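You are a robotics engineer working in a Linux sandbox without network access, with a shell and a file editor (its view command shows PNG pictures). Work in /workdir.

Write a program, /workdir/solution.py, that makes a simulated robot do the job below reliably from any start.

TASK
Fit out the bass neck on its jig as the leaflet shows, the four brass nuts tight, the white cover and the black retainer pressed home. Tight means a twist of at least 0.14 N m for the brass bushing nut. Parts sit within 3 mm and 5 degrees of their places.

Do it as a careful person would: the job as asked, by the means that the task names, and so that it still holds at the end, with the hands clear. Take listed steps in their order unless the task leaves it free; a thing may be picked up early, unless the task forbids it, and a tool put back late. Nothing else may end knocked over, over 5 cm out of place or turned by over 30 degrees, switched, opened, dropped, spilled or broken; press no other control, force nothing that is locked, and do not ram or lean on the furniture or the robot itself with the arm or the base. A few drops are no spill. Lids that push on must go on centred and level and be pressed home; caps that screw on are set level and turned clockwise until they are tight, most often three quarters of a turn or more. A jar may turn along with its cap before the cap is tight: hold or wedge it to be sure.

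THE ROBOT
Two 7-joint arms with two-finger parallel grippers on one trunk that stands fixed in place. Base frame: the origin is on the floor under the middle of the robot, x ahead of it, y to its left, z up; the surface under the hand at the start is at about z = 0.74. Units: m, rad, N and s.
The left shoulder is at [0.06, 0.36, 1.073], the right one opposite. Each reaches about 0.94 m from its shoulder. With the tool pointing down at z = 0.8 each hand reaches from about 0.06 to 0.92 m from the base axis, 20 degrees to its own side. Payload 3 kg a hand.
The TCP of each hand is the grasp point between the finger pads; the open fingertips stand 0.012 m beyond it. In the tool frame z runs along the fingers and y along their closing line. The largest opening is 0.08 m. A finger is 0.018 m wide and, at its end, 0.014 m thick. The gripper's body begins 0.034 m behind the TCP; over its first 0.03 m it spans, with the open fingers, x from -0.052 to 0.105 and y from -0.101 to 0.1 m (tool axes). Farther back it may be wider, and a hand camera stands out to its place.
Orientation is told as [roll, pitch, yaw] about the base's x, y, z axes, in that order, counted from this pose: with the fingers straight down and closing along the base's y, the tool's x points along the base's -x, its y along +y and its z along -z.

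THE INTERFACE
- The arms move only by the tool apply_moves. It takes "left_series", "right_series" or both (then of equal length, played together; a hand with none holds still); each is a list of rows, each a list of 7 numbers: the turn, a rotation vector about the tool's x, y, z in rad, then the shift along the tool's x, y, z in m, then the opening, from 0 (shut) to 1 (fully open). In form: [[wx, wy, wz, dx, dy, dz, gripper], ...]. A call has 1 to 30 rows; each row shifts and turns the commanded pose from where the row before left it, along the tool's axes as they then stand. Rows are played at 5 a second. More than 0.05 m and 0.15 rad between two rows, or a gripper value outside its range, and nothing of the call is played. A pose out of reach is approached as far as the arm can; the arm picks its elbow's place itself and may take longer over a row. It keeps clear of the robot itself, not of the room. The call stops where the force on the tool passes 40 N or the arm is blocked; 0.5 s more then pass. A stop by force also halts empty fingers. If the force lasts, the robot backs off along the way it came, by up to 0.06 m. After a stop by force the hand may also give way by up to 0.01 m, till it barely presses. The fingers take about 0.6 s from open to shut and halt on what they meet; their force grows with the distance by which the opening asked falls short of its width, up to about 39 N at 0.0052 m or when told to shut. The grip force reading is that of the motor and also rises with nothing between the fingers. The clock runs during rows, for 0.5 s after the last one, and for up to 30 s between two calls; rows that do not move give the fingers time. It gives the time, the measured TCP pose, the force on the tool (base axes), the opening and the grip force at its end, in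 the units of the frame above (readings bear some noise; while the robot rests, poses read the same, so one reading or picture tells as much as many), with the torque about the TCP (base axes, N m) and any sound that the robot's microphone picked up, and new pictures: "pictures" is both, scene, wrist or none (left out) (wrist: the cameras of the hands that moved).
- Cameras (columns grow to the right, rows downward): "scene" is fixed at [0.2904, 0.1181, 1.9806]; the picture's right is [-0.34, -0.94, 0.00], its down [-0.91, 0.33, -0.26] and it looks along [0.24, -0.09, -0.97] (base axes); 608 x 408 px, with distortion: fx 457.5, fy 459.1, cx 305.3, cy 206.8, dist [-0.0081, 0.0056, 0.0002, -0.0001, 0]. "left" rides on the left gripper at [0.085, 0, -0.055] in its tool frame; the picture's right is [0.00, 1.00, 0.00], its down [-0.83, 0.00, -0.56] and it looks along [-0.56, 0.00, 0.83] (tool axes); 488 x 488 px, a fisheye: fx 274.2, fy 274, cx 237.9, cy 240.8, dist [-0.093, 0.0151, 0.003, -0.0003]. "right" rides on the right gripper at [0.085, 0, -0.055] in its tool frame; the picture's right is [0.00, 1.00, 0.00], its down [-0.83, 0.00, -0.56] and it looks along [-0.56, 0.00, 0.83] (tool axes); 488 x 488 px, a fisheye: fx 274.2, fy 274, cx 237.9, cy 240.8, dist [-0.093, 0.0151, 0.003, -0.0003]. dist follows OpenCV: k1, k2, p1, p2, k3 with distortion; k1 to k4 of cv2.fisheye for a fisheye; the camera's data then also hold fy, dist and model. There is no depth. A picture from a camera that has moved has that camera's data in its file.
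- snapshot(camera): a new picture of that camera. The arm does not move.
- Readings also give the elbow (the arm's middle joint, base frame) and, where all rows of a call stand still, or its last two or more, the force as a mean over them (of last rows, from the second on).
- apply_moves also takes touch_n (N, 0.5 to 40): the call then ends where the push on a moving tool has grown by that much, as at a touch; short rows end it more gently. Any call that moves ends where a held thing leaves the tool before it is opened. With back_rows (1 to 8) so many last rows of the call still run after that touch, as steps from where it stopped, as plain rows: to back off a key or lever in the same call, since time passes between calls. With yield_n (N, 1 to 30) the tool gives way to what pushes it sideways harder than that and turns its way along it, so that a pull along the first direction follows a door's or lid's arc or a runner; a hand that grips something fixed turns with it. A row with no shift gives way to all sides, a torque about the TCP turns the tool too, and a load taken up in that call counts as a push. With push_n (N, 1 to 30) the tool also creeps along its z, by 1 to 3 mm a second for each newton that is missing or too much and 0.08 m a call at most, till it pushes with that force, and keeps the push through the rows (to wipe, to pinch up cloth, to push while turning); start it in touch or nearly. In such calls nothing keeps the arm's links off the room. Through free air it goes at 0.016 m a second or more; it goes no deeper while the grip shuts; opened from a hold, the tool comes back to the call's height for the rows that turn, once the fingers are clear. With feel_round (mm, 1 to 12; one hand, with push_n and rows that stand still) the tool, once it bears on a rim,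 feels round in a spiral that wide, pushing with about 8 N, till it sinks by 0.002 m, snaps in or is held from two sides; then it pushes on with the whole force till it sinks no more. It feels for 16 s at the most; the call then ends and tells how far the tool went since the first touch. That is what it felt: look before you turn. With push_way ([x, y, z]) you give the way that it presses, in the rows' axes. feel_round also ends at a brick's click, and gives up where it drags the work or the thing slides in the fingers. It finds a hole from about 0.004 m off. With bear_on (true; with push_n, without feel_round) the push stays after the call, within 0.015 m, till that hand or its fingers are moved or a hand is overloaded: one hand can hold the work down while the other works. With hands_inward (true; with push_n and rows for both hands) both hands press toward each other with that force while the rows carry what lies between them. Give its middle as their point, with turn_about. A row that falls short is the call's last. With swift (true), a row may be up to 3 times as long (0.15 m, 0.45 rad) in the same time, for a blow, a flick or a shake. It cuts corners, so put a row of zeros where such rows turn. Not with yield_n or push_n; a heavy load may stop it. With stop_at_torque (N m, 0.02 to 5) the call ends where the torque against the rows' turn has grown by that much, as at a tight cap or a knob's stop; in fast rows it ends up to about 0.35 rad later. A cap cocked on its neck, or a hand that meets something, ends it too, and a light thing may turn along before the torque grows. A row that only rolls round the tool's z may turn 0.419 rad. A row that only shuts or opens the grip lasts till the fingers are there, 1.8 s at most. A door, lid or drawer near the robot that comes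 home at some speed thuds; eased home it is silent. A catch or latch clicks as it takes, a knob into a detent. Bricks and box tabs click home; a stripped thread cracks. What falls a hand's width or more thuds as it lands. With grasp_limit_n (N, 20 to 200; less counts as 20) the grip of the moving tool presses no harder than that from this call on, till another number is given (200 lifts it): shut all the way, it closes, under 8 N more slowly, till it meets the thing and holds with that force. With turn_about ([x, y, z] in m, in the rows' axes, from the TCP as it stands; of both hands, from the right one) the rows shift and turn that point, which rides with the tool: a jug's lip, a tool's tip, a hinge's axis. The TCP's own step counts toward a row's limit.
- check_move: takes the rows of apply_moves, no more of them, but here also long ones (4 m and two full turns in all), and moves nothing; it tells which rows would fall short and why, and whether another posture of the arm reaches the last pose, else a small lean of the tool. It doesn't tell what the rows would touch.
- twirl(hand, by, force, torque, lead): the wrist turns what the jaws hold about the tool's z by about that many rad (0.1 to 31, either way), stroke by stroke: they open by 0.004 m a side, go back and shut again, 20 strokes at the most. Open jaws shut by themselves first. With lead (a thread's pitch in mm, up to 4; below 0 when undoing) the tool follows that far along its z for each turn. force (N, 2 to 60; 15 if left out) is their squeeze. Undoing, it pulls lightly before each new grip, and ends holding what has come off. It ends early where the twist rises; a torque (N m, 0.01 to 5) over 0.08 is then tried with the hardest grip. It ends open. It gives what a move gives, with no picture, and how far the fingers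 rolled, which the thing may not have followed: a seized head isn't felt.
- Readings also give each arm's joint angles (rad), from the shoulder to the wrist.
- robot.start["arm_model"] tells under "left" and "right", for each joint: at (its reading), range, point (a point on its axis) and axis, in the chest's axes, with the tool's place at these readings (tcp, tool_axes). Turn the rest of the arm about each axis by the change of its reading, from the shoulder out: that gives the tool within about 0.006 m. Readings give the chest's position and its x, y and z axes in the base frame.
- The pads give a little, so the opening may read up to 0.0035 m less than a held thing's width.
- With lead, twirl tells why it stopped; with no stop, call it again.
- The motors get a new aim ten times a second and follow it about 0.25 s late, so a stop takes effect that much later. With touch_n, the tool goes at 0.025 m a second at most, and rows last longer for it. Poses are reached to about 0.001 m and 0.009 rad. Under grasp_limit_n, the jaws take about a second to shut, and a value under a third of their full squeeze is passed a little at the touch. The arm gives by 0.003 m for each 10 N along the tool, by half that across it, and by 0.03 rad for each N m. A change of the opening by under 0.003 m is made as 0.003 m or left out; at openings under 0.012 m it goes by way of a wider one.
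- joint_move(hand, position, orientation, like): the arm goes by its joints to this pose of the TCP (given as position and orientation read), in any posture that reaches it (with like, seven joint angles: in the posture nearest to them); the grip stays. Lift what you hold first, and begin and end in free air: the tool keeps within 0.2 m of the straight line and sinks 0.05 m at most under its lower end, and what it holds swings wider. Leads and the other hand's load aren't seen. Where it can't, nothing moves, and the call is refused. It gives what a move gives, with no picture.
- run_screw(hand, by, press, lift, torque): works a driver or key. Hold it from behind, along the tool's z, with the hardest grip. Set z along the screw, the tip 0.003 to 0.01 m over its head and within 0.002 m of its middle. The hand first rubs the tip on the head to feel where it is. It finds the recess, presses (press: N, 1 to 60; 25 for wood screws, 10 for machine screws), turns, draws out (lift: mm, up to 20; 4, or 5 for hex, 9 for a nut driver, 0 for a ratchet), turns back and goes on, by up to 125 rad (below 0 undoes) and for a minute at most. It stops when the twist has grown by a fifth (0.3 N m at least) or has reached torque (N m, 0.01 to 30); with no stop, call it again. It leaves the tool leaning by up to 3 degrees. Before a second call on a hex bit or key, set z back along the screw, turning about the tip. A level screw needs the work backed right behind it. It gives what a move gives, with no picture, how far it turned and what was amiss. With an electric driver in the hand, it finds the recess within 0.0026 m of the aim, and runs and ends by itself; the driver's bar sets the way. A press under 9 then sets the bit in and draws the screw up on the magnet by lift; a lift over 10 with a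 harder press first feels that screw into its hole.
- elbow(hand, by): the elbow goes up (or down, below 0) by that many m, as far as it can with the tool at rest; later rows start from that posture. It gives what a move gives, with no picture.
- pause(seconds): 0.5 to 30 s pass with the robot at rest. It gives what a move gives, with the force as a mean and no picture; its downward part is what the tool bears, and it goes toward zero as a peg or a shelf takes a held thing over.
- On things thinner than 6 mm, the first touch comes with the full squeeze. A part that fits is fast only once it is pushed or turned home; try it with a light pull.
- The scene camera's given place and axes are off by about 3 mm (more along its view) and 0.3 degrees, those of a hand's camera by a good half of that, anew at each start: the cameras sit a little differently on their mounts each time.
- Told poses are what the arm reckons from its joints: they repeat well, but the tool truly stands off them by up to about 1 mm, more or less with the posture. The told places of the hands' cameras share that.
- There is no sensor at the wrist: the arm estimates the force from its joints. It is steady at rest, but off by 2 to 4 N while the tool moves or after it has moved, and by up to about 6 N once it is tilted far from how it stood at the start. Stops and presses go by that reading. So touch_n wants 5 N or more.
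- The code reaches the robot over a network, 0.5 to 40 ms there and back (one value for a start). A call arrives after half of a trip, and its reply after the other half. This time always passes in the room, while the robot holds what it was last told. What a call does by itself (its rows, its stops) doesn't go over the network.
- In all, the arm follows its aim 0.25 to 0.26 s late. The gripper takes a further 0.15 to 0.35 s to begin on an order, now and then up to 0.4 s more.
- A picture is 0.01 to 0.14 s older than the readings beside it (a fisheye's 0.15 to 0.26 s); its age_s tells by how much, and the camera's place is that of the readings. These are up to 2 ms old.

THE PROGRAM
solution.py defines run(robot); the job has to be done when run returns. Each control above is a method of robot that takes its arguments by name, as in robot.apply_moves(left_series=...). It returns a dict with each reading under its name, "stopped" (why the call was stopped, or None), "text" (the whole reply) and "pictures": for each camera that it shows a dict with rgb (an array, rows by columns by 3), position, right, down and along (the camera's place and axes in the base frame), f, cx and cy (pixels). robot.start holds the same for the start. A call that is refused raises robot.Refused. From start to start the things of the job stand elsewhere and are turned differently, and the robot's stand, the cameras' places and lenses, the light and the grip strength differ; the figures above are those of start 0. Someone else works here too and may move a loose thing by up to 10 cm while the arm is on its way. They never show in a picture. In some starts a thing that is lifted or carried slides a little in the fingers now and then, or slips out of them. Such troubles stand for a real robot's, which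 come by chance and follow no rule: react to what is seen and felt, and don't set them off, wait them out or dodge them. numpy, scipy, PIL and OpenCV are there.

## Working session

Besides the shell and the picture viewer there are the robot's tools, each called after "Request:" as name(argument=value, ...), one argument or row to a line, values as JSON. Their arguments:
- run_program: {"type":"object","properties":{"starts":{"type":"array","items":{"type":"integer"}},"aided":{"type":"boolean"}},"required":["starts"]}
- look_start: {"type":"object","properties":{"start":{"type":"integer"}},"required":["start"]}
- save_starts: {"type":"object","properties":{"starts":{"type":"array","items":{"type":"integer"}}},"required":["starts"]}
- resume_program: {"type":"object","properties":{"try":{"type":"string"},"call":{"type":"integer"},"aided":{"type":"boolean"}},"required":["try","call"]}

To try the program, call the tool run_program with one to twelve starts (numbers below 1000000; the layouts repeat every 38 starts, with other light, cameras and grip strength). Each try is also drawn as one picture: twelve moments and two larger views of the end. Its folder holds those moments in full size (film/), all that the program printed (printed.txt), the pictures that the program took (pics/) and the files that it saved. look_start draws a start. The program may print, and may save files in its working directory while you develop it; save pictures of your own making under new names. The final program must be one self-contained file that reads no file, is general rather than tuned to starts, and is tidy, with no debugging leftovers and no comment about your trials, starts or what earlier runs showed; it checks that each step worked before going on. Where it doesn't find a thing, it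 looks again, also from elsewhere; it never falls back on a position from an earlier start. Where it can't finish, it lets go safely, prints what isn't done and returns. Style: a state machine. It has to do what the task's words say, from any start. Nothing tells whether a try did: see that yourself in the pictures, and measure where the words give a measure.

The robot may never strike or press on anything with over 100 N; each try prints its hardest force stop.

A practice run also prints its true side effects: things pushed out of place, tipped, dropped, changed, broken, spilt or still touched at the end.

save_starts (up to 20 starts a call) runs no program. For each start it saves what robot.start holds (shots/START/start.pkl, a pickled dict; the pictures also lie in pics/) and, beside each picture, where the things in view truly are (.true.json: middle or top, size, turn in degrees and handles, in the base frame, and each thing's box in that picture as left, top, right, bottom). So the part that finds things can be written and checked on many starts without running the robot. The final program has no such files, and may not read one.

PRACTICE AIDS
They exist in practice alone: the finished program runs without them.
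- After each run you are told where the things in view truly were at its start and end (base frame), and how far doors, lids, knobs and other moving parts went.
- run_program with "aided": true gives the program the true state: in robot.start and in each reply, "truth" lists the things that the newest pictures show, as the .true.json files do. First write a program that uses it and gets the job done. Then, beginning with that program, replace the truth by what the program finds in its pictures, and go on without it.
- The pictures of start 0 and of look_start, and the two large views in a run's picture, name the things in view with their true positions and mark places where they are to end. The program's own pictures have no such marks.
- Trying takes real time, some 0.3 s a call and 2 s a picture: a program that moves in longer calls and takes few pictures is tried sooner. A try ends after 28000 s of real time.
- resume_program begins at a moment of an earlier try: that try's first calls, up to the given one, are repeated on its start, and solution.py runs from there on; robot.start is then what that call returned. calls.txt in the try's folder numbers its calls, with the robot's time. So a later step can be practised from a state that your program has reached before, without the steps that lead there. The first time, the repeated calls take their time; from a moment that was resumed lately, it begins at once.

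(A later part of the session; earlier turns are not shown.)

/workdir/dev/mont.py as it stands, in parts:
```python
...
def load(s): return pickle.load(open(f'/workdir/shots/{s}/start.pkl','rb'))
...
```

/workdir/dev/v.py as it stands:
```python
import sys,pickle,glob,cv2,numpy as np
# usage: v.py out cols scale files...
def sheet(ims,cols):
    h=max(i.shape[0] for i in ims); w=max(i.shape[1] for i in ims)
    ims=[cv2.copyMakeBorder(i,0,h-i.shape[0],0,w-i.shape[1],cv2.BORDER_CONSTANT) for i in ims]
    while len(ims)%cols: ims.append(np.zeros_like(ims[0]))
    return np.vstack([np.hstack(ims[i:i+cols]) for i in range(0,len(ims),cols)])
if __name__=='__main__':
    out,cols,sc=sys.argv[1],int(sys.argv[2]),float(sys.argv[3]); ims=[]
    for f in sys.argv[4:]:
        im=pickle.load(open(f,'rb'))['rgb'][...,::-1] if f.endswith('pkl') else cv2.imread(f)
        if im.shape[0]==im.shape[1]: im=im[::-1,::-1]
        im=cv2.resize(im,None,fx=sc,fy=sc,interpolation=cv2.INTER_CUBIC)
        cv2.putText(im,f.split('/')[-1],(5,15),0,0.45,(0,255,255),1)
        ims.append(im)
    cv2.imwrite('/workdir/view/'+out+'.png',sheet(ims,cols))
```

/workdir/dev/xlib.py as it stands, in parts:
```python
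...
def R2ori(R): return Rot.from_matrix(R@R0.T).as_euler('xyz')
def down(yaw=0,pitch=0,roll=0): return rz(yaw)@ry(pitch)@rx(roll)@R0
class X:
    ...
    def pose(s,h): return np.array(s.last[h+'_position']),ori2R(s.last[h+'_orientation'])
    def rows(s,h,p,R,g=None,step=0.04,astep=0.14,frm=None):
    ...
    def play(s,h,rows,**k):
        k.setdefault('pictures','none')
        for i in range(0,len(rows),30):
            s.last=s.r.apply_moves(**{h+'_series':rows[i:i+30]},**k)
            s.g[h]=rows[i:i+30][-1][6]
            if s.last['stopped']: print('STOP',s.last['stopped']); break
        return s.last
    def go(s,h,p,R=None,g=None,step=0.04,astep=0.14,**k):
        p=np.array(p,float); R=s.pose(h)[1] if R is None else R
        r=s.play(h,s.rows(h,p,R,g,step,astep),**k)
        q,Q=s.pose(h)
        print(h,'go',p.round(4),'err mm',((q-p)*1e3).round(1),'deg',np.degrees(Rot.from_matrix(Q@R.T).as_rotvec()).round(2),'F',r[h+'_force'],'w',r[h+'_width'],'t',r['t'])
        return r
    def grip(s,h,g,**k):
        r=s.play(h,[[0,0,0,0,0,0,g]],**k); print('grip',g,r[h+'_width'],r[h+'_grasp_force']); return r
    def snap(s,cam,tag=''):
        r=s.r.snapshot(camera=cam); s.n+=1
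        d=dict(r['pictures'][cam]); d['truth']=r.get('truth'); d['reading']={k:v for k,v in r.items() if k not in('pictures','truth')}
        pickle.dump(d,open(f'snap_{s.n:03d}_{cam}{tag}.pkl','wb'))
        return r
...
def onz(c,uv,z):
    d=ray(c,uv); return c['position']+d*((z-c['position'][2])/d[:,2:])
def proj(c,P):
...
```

View /workdir/view/a.png

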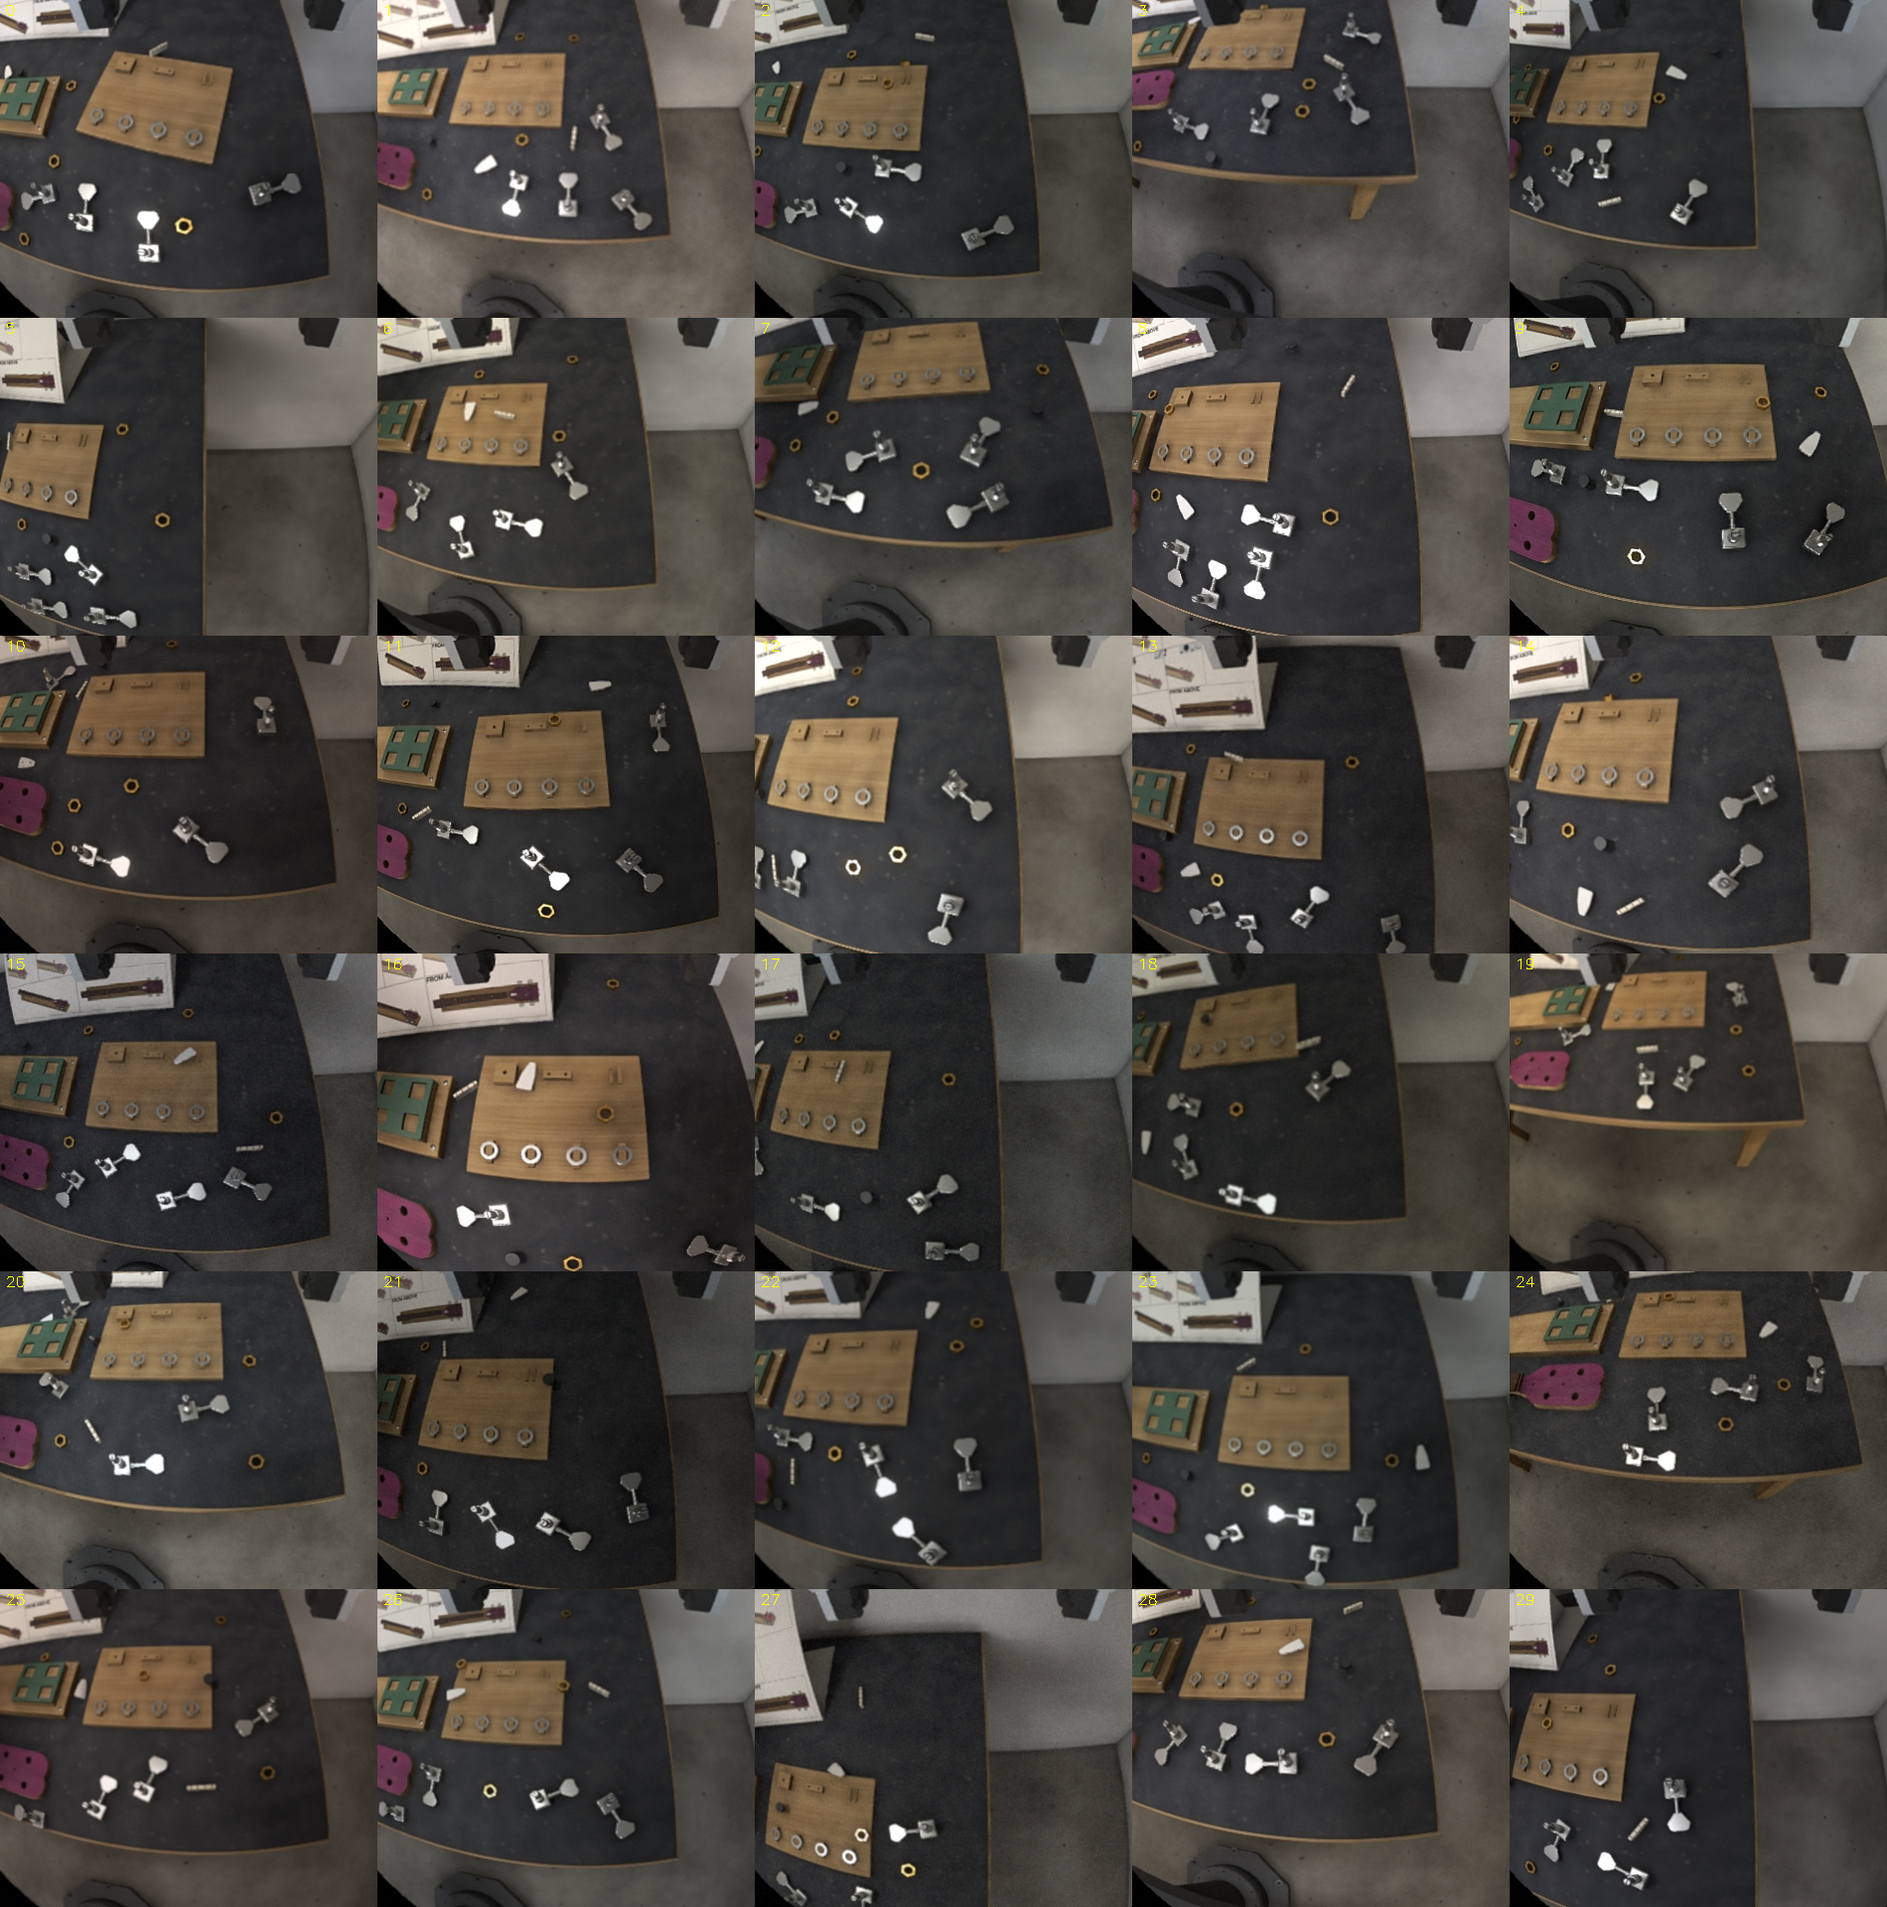

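```bash
cd /workdir; python3 - <<'E'
import sys; sys.path.insert(0,'/workdir/dev')
from xlib import *
d=pickle.load(open('/workdir/shots/9/start.pkl','rb'));c=d['pictures']['right']
im=c['rgb'].astype(int); m=(im[...,1]>im[...,0]+12)&(im[...,1]>im[...,2]+5)
v,u=np.nonzero(m); P=onz(c,np.c_[u,v],.772); print(np.percentile(P,[2,50,98],axis=0))
E
cat > dev/e2.py <<'E'
def lowest(R):
    pts=np.array([[x,y,-.034] for x in(-.052,.105) for y in(-.1,.1)]+[[x,y,.012] for x in (-.009,.009) for y in (-.054,.054)]+[[.11,0,-.06]])
    return (pts@R.T)[:,2].min()
def orbit(x,h,t,d,yaw,pitch,floor=0.803,tag=''):
    R=down(yaw,pitch); al=R@np.array([-.562,0,.827])
    p=np.array(t)-al*d-R@np.array([.085,0,-.055])
    p[2]=max(p[2],floor-lowest(R))
    q,Q=x.pose(h)
    if abs(R2ori(Q)[2]-yaw)>0.3 or np.linalg.norm(p-q)>0.06:
        x.go(h,[q[0],q[1],max(q[2],p[2])+0.03],Q,step=0.05)
        x.go(h,[p[0],p[1],max(q[2],p[2])+0.03],R,step=0.05)
    x.play(h,x.rows(h,p,R,step=0.02)+[[0,0,0,0,0,0,x.g[h]]])
    x.snap(h,tag)
def run(robot):
    x=X(robot); t0=time.time()
    x.go('left',[0.45,0.5,1.05],down())
    h='right'
    x.go(h,[0.6,-0.3,0.95],down())
    Z=[0,0,0,0,0,0,1.]
    def show(n): print(n,x.last[h+'_position'],x.last[h+'_orientation'],x.last[h+'_force'],x.last['t'],round(time.time()-t0,1))
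    for i in range(3): x.play(h,[Z]); show('zero')
    for i in range(6): x.play(h,[[0,0,0,0.0003,0,0,1.]]); show('dx .3')
    for i in range(6): x.play(h,[[0,0,0,0,-0.0003,0,1.]]); show('dy -.3')
    for i in range(4): x.play(h,[[0,0,0.003,0,0,0,1.]]); show('wz .003')
    for i in range(4): x.play(h,[[0.003,0,0,0,0,0,1.]]); show('wx .003')
    for i in range(4): x.play(h,[[0,0,0,0,0,0.0005,1.]]); show('dz .5')
    print(x.last['text'])
    G=[0.70,-0.095,0.772]
    for yw,p,d in ((0,0.5,0.14),(0,0,0.14),(1.5,0.3,0.14),(1.5,-0.5,0.16),(-1.2,0.1,0.14),(2.8,0.3,0.15),(0.7,-0.5,0.17),(0,0.4,0.25)):
        orbit(x,h,G,d,yw,p,tag='_green'); show('g')
    for yw,p,d in ((0,0.5,0.11),(0,0,0.11),(1.3,0.2,0.11)):
        orbit(x,h,[0.525,-0.02,0.756],d,yw,p,floor=0.80,tag='_head')
    for yw,p,d in ((0,0.5,0.11),(1.57,-0.2,0.12),(1.57,-0.6,0.13),(0,-0.6,0.13),(0.8,-0.3,0.12)):
        orbit(x,h,[0.542,-0.471,0.765],d,yw+0.87,p,floor=0.80,tag='_mh')
    for yw,p,d in ((0,0.5,0.09),(0.82,-0.6,0.11),(-0.75,0,0.1),(2.4,-0.6,0.11)):
        orbit(x,h,[0.666,-0.468,0.745],d,yw,p,floor=0.76 if yw in (0,2.4) else 0.80,tag='_cover')
    for yw,p,d in ((0,0.5,0.1),(0,-0.6,0.12),(1.5,0,0.1)):
        orbit(x,h,[0.601,-0.159,0.75],d,yw,p,floor=0.80,tag='_ret')
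    for yw,p,d in ((0,0.5,0.1),(1.27,-0.2,0.11)):
        orbit(x,h,[0.715,-0.183,0.75],d,yw,p,floor=0.785,tag='_bone')
    for yw,p,d in ((0,0.5,0.1),(1.57,-0.4,0.11),(0,-0.5,0.11)):
        orbit(x,h,[0.675,-0.331,0.757],d,yw,p,floor=0.775 if p>0 else 0.80,tag='_washer')
    for yw,p,d in ((0,0.5,0.16),(1.57,0,0.15),(0,0,0.14)):
        orbit(x,h,[0.78,-0.31,0.757],d,yw,p,floor=0.785,tag='_board')
    x.go(h,[0.6,-0.3,0.95],down())
    for g in (0.5,0.25,0.1,0): x.grip(h,g); x.play(h,[[0,0,0,0,0,0,g]]*2); x.snap(h,'_fingers')
    show('end')
E
cat dev/xlib.py dev/e2.py > solution.py
```

```text
[[ 0.67165133 -0.13321077  0.772     ]
 [ 0.71385358 -0.0823103   0.772     ]
 [ 0.75989424 -0.02379441  0.772     ]]
```

```bash
cd /workdir; sed -i 's/G=\[0.70,-0.095,0.772\]/G=[0.715,-0.08,0.772]/' dev/e2.py; cat dev/xlib.py dev/e2.py > solution.py
```

```text
(no output)
```

Request:
run_program(
  starts=[9],
  aided=true,
)

```text
start 9: the program ran to its end; ended at 186 s after 160 calls; force stops 0; side effects: none; picture: runs/005_start9/film.png
truly, at the start (base frame, m): machine head middle [0.611, -0.084, 0.767], turned -5.0 degrees; machine head middle [0.601, -0.228, 0.767], turned 176.0 degrees; machine head middle [0.542, -0.471, 0.767], turned -130.0 degrees; machine head middle [0.562, -0.354, 0.767], turned -87.0 degrees; bass neck middle [0.518, 0.256, 0.753], turned -91.0 degrees; headstock washer middle [0.675, -0.227, 0.757], turned -90.0 degrees; headstock washer middle [0.675, -0.279, 0.757], turned -90.0 degrees; headstock washer middle [0.675, -0.331, 0.757], turned -90.0 degrees; headstock washer middle [0.675, -0.383, 0.757], turned -90.0 degrees; bone string nut middle [0.715, -0.183, 0.751], turned 163.0 degrees; brass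 bushing nut middle [0.731, -0.403, 0.752], turned 41.0 degrees; brass bushing nut middle [0.758, -0.504, 0.744], turned -176.0 degrees; brass bushing nut middle [0.833, -0.008, 0.744], turned 59.0 degrees; brass bushing nut middle [0.51, -0.24, 0.744], turned -115.0 degrees; truss rod cover middle [0.666, -0.468, 0.745], turned -43.0 degrees; round string retainer middle [0.601, -0.159, 0.75], turned 121.0 degrees
truly, at the end (base frame, m): machine head middle [0.611, -0.084, 0.767], turned -5.0 degrees; machine head middle [0.601, -0.228, 0.767], turned 176.0 degrees; machine head middle [0.542, -0.471, 0.767], turned -130.0 degrees; machine head middle [0.562, -0.354, 0.767], turned -87.0 degrees; bass neck middle [0.518, 0.256, 0.753], turned -91.0 degrees; headstock washer middle [0.675, -0.227, 0.757], turned -90.0 degrees; headstock washer middle [0.675, -0.279, 0.757], turned -90.0 degrees; headstock washer middle [0.675, -0.331, 0.757], turned -90.0 degrees; headstock washer middle [0.675, -0.383, 0.757], turned -90.0 degrees; bone string nut middle [0.715, -0.183, 0.751], turned 163.0 degrees; brass bushing nut middle [0.731, -0.403, 0.752], turned 41.0 degrees; brass bushing nut middle [0.758, -0.504, 0.744], turned -176.0 degrees; brass bushing nut middle [0.833, -0.008, 0.744], turned 59.0 degrees; brass bushing nut middle [0.51, -0.24, 0.744], turned -115.0 degrees; truss rod cover middle [0.666, -0.468, 0.745], turned -43.0 degrees; round string retainer middle [0.601, -0.159, 0.75], turned 121.0 degrees
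.6] w 0.08 t 121.2
right go [ 0.6396 -0.159   0.8701] err mm [0.9 1.6 0.6] deg [-0.1   0.34  0.06] F [2.9, -1.2, -0.9] w 0.08 t 126.0
right go [ 0.5905 -0.1593  0.8625] err mm [ 0.3 -0.1 -0.5] deg [0.   0.11 0.  ] F [-2.5, -1.2, -1.1] w 0.08 t 130.5
right go [ 0.603  -0.1303  0.8625] err mm [0.3 0.4 0.1] deg [-0.21  0.24  0.17] F [0.3, 0.0, -0.1] w 0.08 t 133.4
right go [ 0.6033 -0.1304  0.8412] err mm [-0.6  0.2  1.2] deg [ 0.11 -0.12 -0.11] F [-0.1, -0.2, -0.2] w 0.08 t 135.5
right go [ 0.7536 -0.183   0.8412] err mm [-11.6   2.5   0.3] deg [ 1.63 -1.86  5.79] F [0.9, -1.9, -1.6] w 0.08 t 138.9
right go [ 0.742  -0.1816  0.8649] err mm [-0.5 -0.2  0.5] deg [ 0.02 -0.23  0.  ] F [0.9, 0.1, -1.0] w 0.08 t 140.9
right go [ 0.7196 -0.1681  0.8649] err mm [-0.5  0.3  0.1] deg [0.14 0.07 0.25] F [0.0, -0.4, -0.1] w 0.08 t 143.5
right go [ 0.7206 -0.1689  0.8283] err mm [-0.2  0.2  0.2] deg [-0.03 -0.11 -0.02] F [0.3, -1.1, 0.3] w 0.08 t 145.7
right go [ 0.7136 -0.331   0.8283] err mm [0.1 0.4 0. ] deg [-0.35 -0.23  0.31] F [0.7, 1.2, -1.5] w 0.08 t 148.5
right go [ 0.7134 -0.3315  0.8446] err mm [0.5 0.5 0.4] deg [-0.   -0.11  0.  ] F [1.3, -1.2, -1.7] w 0.08 t 150.5
right go [ 0.675  -0.3237  0.8446] err mm [-0.3 -0.8 -0.4] deg [ 0.17 -0.16  0.16] F [0.6, -1.2, -0.7] w 0.08 t 153.7
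right go [ 0.6752 -0.3234  0.8505] err mm [0.1 0.2 0.5] deg [-0.   -0.05 -0.02] F [0.4, 0.5, 1.2] w 0.08 t 155.7
right go [ 0.6781 -0.331   0.8505] err mm [-0.3 -0.7 -0.2] deg [ 0.25  0.17 -0.15] F [-2.7, -0.3, 1.6] w 0.08 t 158.6
right go [ 0.6771 -0.3308  0.8572] err mm [ 0.4 -0.1  0.1] deg [-0.    0.11 -0.  ] F [-0.9, 0.6, 0.3] w 0.08 t 160.5
right go [ 0.8128 -0.31    0.8572] err mm [-22.6  -4.2  -0.2] deg [-0.12 -9.45 -0.12] F [0.9, -1.3, 0.0] w 0.08 t 162.8
right go [ 0.7913 -0.312   0.8874] err mm [-0.5 -0.1 -0.5] deg [ 0.05 -0.11 -0.02] F [1.1, -0.5, -0.9] w 0.08 t 165.5
right go [ 0.78   -0.3093  0.8874] err mm [-0.8 -0.9 -0.5] deg [-0.29 -0.17 -0.34] F [1.3, -0.3, 0.5] w 0.08 t 169.2
right go [ 0.7809 -0.3095  0.8558] err mm [-0.3  0.8  0.3] deg [ 0.   -0.11 -0.  ] F [1.2, -0.6, 0.1] w 0.08 t 171.6
right go [ 0.7863 -0.31    0.8558] err mm [-0.3  0.5 -0.1] deg [-0.   -0.23 -0.29] F [0.4, -1.3, 1.6] w 0.08 t 174.6
right go [ 0.6  -0.3   0.95] err mm [-0.2  0.6 -0.8] deg [ 0.23 -0.11 -0.06] F [0.1, -0.1, 1.9] w 0.08 t 177.6
grip 0.5 0.04 0.0
grip 0.25 0.0201 0.0
grip 0.1 0.0081 0.1
grip 0 0.0 25.0
end [0.6, -0.2997, 0.9498] [0.002, 0.0, -0.001] [0.3, -0.5, 1.7] 185.9 253.2
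```

```bash
cd /workdir; ls runs; R=$(ls -d runs/*start9|tail -1); head -62 $R/printed.txt | cut -c1-200; grep -c . $R/calls.txt; grep STOP $R/printed.txt; tail -3 $R/printed.txt
```

```text
002_start1
004_start0
005_start9
left go [0.45 0.5  1.05] err mm [0.4 0.2 0.2] deg [-0.17  0.    0.  ] F [-0.5, 0.2, -0.1] w 0.08 t 3.0
right go [ 0.6  -0.3   0.95] err mm [-0.6 -0.2  0.6] deg [-0.11  0.11  0.  ] F [-1.3, -1.4, 1.0] w 0.08 t 3.9
zero [0.5992, -0.2997, 0.9498] [0.0, 0.0, 0.0] [-0.4, -0.6, -0.2] 4.6 5.7
zero [0.5992, -0.2998, 0.9497] [0.0, 0.0, 0.0] [-0.5, -0.6, -0.1] 5.3 6.3
zero [0.5992, -0.2998, 0.9498] [0.0, 0.0, 0.0] [-0.5, -0.6, -0.1] 6.0 7.6
dx .3 [0.5992, -0.2998, 0.9498] [0.0, 0.0, 0.0] [-0.4, -0.6, -0.1] 6.8 8.5
dx .3 [0.5992, -0.2998, 0.9498] [0.0, 0.0, 0.0] [-0.4, -0.7, -0.1] 7.5 9.3
dx .3 [0.5992, -0.2998, 0.9498] [0.0, 0.0, 0.0] [-0.5, -0.7, -0.1] 8.2 9.8
dx .3 [0.5983, -0.2993, 0.9497] [0.0, 0.0, 0.0] [-0.7, -0.8, -0.1] 8.9 10.3
dx .3 [0.5982, -0.2994, 0.9497] [0.0, 0.0, 0.0] [-0.8, -0.8, -0.1] 9.7 11.0
dx .3 [0.5979, -0.3003, 0.9498] [0.0, 0.0, 0.0] [-0.4, -0.6, -0.1] 10.4 11.8
dy -.3 [0.5978, -0.3002, 0.9498] [0.0, 0.0, 0.0] [-0.3, -0.6, -0.1] 11.1 13.0
dy -.3 [0.5978, -0.3002, 0.9497] [0.0, 0.0, 0.0] [-0.3, -0.6, -0.1] 11.8 13.6
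dy -.3 [0.5978, -0.3002, 0.9497] [0.0, 0.0, 0.0] [-0.3, -0.6, -0.1] 12.6 14.2
dy -.3 [0.5976, -0.3011, 0.9499] [0.0, 0.0, 0.0] [0.2, -0.4, 0.0] 13.3 15.0
dy -.3 [0.5975, -0.301, 0.9499] [0.0, 0.0, 0.0] [0.2, -0.4, -0.1] 14.0 15.7
dy -.3 [0.5983, -0.3017, 0.9496] [0.0, 0.0, 0.0] [0.2, -0.5, 0.1] 14.7 16.5
wz .003 [0.5983, -0.3016, 0.9497] [0.0, 0.0, 0.0] [0.3, -0.4, 0.2] 15.4 17.1
wz .003 [0.5983, -0.3016, 0.9497] [0.0, 0.0, -0.009] [0.6, 0.1, -0.1] 16.2 18.2
wz .003 [0.5983, -0.3016, 0.9497] [0.0, 0.0, -0.009] [0.7, 0.1, -0.1] 16.9 18.9
wz .003 [0.5983, -0.3016, 0.9497] [0.0, 0.0, -0.009] [0.7, 0.1, -0.1] 17.6 19.8
wx .003 [0.5983, -0.3016, 0.9497] [0.0, 0.0, -0.009] [0.6, 0.1, -0.1] 18.3 20.7
wx .003 [0.5983, -0.3016, 0.9497] [0.0, 0.0, -0.009] [0.7, 0.1, -0.1] 19.1 21.7
wx .003 [0.5984, -0.3015, 0.9497] [-0.009, 0.005, -0.009] [1.0, -0.3, 0.2] 19.8 22.4
wx .003 [0.5984, -0.3016, 0.9497] [-0.007, 0.003, -0.009] [0.9, -0.4, 0.2] 20.5 22.9
dz .5 [0.5984, -0.3015, 0.9497] [-0.007, 0.003, -0.009] [0.9, -0.3, 0.2] 21.2 24.3
dz .5 [0.5981, -0.3015, 0.9488] [-0.007, 0.005, -0.009] [0.7, -0.3, 1.0] 21.9 25.2
dz .5 [0.5982, -0.3015, 0.9488] [-0.007, 0.005, -0.009] [0.8, -0.2, 1.0] 22.7 26.2
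dz .5 [0.5983, -0.3015, 0.9479] [-0.007, 0.005, -0.009] [0.6, -0.1, 1.6] 23.4 27.0
t: 23.4
left_position: [0.4502, 0.5003, 1.0499]
left_orientation: [0.0, 0.0, 0.002]
left_force: [-0.7, 0.0, -0.1]
left_torque: [0.05, 0.06, 0.0]
left_width: 0.08
left_grasp_force: 0.0
left_joint angles: [0.178, -0.431, -0.499, 2.52, -0.237, 1.018, -0.154]
left_elbow: [0.002, 0.4111, 1.39]
right_position: [0.5983, -0.3015, 0.9479]
right_orientation: [-0.007, 0.005, -0.009]
right_force: [0.6, -0.1, 1.6]
right_torque: [-0.04, 0.17, 0.21]
right_width: 0.08
right_grasp_force: 0.0
right_joint angles: [0.065, 0.148, 0.045, 2.224, -0.019, 0.775, 0.133]
right_elbow: [0.1872, -0.3479, 1.373]
right joints allow a turn about the tool's z of: [1.92, -3.84]
chest position: [0.0, 0.0, 1.073]
chest axes: [[1.0, 0.0, 0.0], [0.0, 1.0, 0.0], [0.0, 0.0, 1.0]]
right go [ 0.5983 -0.3015  0.9779] err mm [ 0.5 -0.6  0.3] deg [-0.29 -0.4   0.  ] F [-0.6, -0.8, -0.3] w 0.08 t 24.9
right go [ 0.7497 -0.08    0.9779] err mm [-26.1 -35.7  -0.2] deg [ 0.09 -4.53 -0.39] F [0.2, -0.6, -0.9] w 0.08 t 27.9
g [0.7259, -0.1129, 0.9605] [-0.004, 0.429, -0.009] [0.7, 0.0, -0.7] 28.8 35.8
right go [ 0.7259 -0.1129  0.9905] err mm [ -1.3  -0.2 -21.3] deg [-0.   -0.06  0.  ] F [0.2, 0.7, -0.7] w 0.08 t 29.5
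right go [ 0.7213 -0.08    0.9905] err mm [-0.5 -0.6  0.5] deg [0.   0.23 0.  ] F [-0.6, -0.5, 0.9] w 0.08 t 31.3
g [0.7213, -0.0793, 0.8321] [-0.003, -0.002, 0.002] [-0.9, -0.3, -0.2] 33.6 42.2
right go [ 0.7213 -0.0793  0.8621] err mm [ 0.  -0.3  0.1] deg [0. 0. 0.] F [0.8, -1.1, -0.8] w 0.08 t 34.3
right go [ 0.7167 -0.0561  0.8621] err mm [0.7 0.9 0.4] deg [ 0.05 -0.11  0.26] F [0.4, 0.1, -0.5] w 0.08 t 37.1
g [0.7163, -0.0563, 0.8282] [-0.002, 0.299, 1.499] [0.7, -0.6, 1.7] 38.2 47.9
right go [ 0.7163 -0.0563  0.8675] err mm [-0.1 -0.3  0.2] deg [0. 0. 0.] F [-0.9, -0.5, -0.7] w 0.08 t 39.0
right go [ 0.7121 -0.1213  0.8675] err mm [ 0.6  1.3 -0.1] deg [ 0.06  0.1  -0.4 ] F [0.9, -1.1, 0.4] w 0.08 t 40.8
g [0.7117, -0.1221, 0.837] [0.004, -0.503, 1.499] [-0.9, -2.4, -0.3] 41.9 55.3
right go [ 0.7117 -0.1221  0.867 ] err mm [-0.1 -0.5 -0.7] deg [-0.11  0.01 -0.11] F [1.1, -2.1, 0.6] w 0.08 t 42.6
160
grip 0.1 0.0081 0.1
grip 0 0.0 25.0
end [0.6, -0.2997, 0.9498] [0.002, 0.0, -0.001] [0.3, -0.5, 1.7] 185.9 253.2
```

```bash
cd /workdir; R=runs/005_start9; ls $R | grep snap | tr '\n' ' '; cat > dev/crop.py <<'E'
import sys,pickle,cv2,numpy as np
sys.path.insert(0,'/workdir/dev')
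from xlib import *
from v import sheet
def pin(c,P,half,n=480):
    """pinhole view centred on P, half = half-size in m at P's distance, z up"""
    P=np.array(P,float); a=P-c['position']; d=np.linalg.norm(a); a/=d
    r=np.cross(a,[0,0,1.])
    if np.linalg.norm(r)<0.25: r=-c['right']-a*(-c['right']@a)
    r/=np.linalg.norm(r); dn=np.cross(a,r)
    t=(np.arange(n)+.5)/n*2-1; X,Y=np.meshgrid(t*half,t*half)
    uv=proj(c,P+X[...,None]*r+Y[...,None]*dn).astype(np.float32)
    return cv2.remap(c['rgb'][...,::-1],uv[...,0],uv[...,1],cv2.INTER_CUBIC),(P,r,dn,half,n)
def gam(im,g=0.6): return (255*(im/255.)**g).astype(np.uint8)
E
python3 - <<'E'
import sys,glob; sys.path.insert(0,'/workdir/dev')
from crop import *
R='/workdir/runs/005_start9/'
ims=[]
for tag,P,h in (('mh',[0.536,-0.465,0.765],0.05),('cover',[0.666,-0.468,0.745],0.028),('ret',[0.601,-0.159,0.75],0.022),('bone',[0.715,-0.183,0.751],0.028),('washer',[0.675,-0.331,0.757],0.022)):
    for f in sorted(glob.glob(R+f'*_{tag}.pkl'))[:4 if tag!='mh' else 5]:
        c=pickle.load(open(f,'rb')); im=gam(pin(c,P,h,380)[0]); cv2.putText(im,f[-22:],(3,12),0,.4,(0,255,255)); ims.append(im)
cv2.imwrite('/workdir/view/a.png',sheet(ims,5))
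E
```

```text
snap_001_right_green.pkl snap_002_right_green.pkl snap_003_right_green.pkl snap_004_right_green.pkl snap_005_right_green.pkl snap_006_right_green.pkl snap_007_right_green.pkl snap_008_right_green.pkl snap_009_right_head.pkl snap_010_right_head.pkl snap_011_right_head.pkl snap_012_right_mh.pkl snap_013_right_mh.pkl snap_014_right_mh.pkl snap_015_right_mh.pkl snap_016_right_mh.pkl snap_017_right_cover.pkl snap_018_right_cover.pkl snap_019_right_cover.pkl snap_020_right_cover.pkl snap_021_right_ret.pkl snap_022_right_ret.pkl snap_023_right_ret.pkl snap_024_right_bone.pkl snap_025_right_bone.pkl snap_026_right_washer.pkl snap_027_right_washer.pkl snap_028_right_washer.pkl snap_029_right_board.pkl snap_030_right_board.pkl snap_031_right_board.pkl snap_032_right_fingers.pkl snap_033_right_fingers.pkl snap_034_right_fingers.pkl snap_035_right_fingers.pkl 
```

View /workdir/view/a.png

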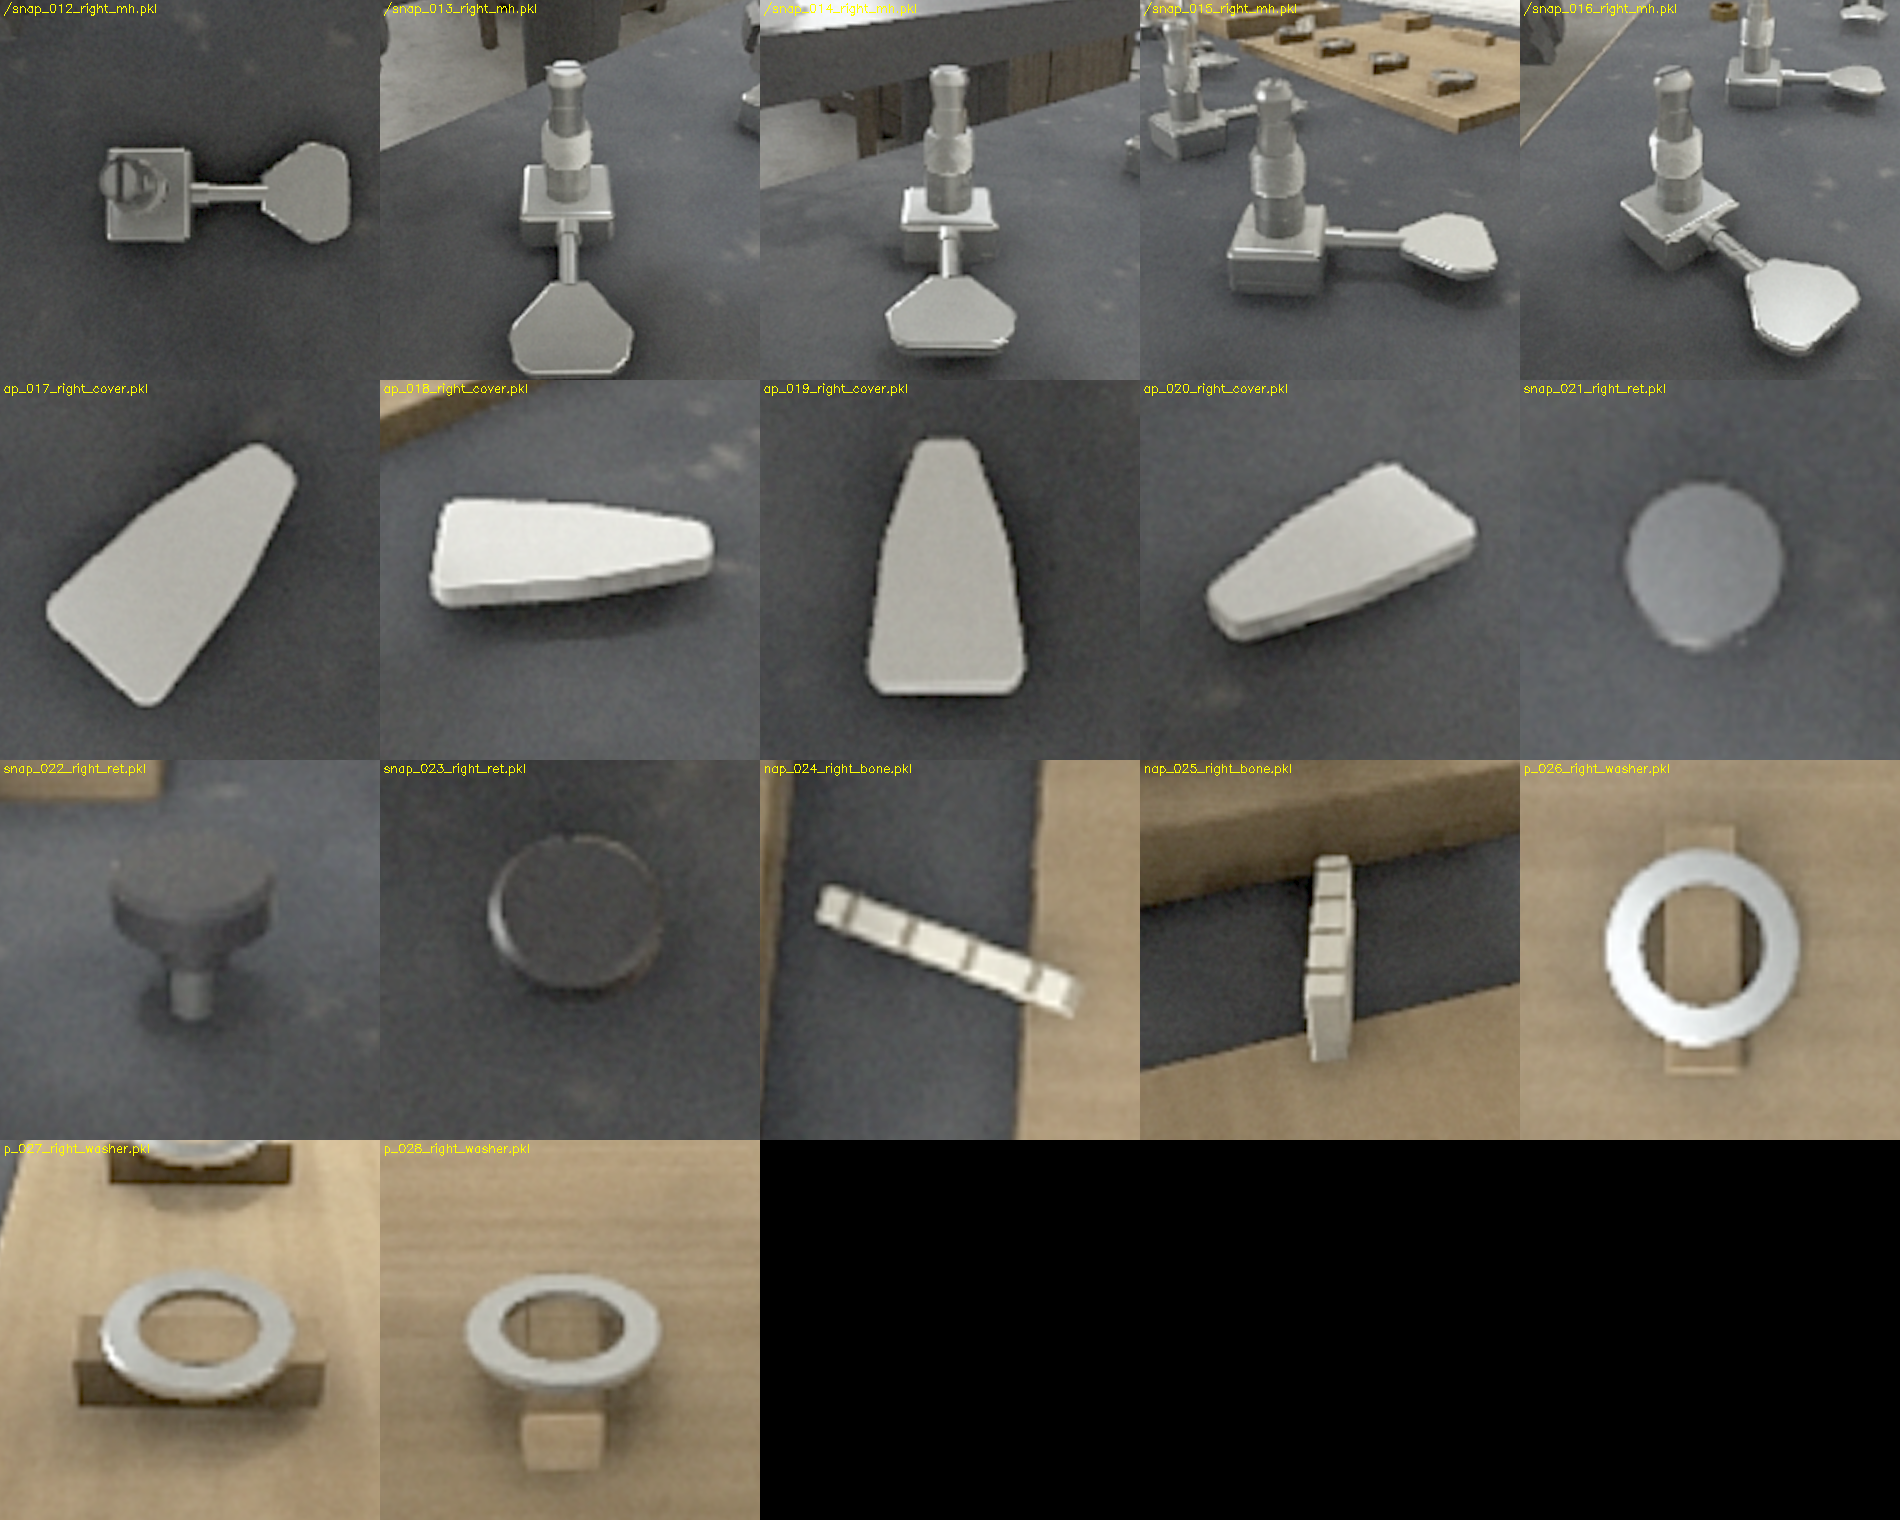

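```bash
cd /workdir; cat >> dev/crop.py <<'E'
def ortho(c,C,z,half,res=0.00025,yaw=0,grid=0.01,g=0.7):
    hx,hy=(half,half) if np.isscalar(half) else half
    a=np.arange(-hx,hx,res)+res/2; b=np.arange(hy,-hy,-res)-res/2
    A,B=np.meshgrid(a,b); ca,sa=np.cos(yaw),np.sin(yaw)
    P=np.stack([C[0]+ca*A-sa*B,C[1]+sa*A+ca*B,np.full_like(A,z)],-1)
    uv=proj(c,P).astype(np.float32)
    im=gam(cv2.remap(np.ascontiguousarray(c['rgb'][...,::-1]),uv[...,0],uv[...,1],cv2.INTER_CUBIC),g)
    if grid:
        for x in np.arange(-int(hx/grid),int(hx/grid)+1)*grid:
            for y in np.arange(-int(hy/grid),int(hy/grid)+1)*grid:
                cv2.circle(im,(int(round((x+hx)/res-.5)),int(round((hy-y)/res-.5))),3 if abs(x)+abs(y)<1e-9 else 1,(0,255,255),-1)
    return im
def L(f): 
    import glob
    return pickle.load(open(sorted(glob.glob('/workdir/runs/'+f))[0],'rb'))
E
python3 - <<'E'
import sys,glob; sys.path.insert(0,'/workdir/dev')
from crop import *
ims=[ortho(L(f'005*/snap_00{i}*'),[0.715,-0.08],0.772,(0.075,0.07),yaw=-np.pi/2) for i in (2,3,4,5,6,7)]
cv2.imwrite('/workdir/view/a.png',sheet(ims,3))
E
```

```text
(no output)
```

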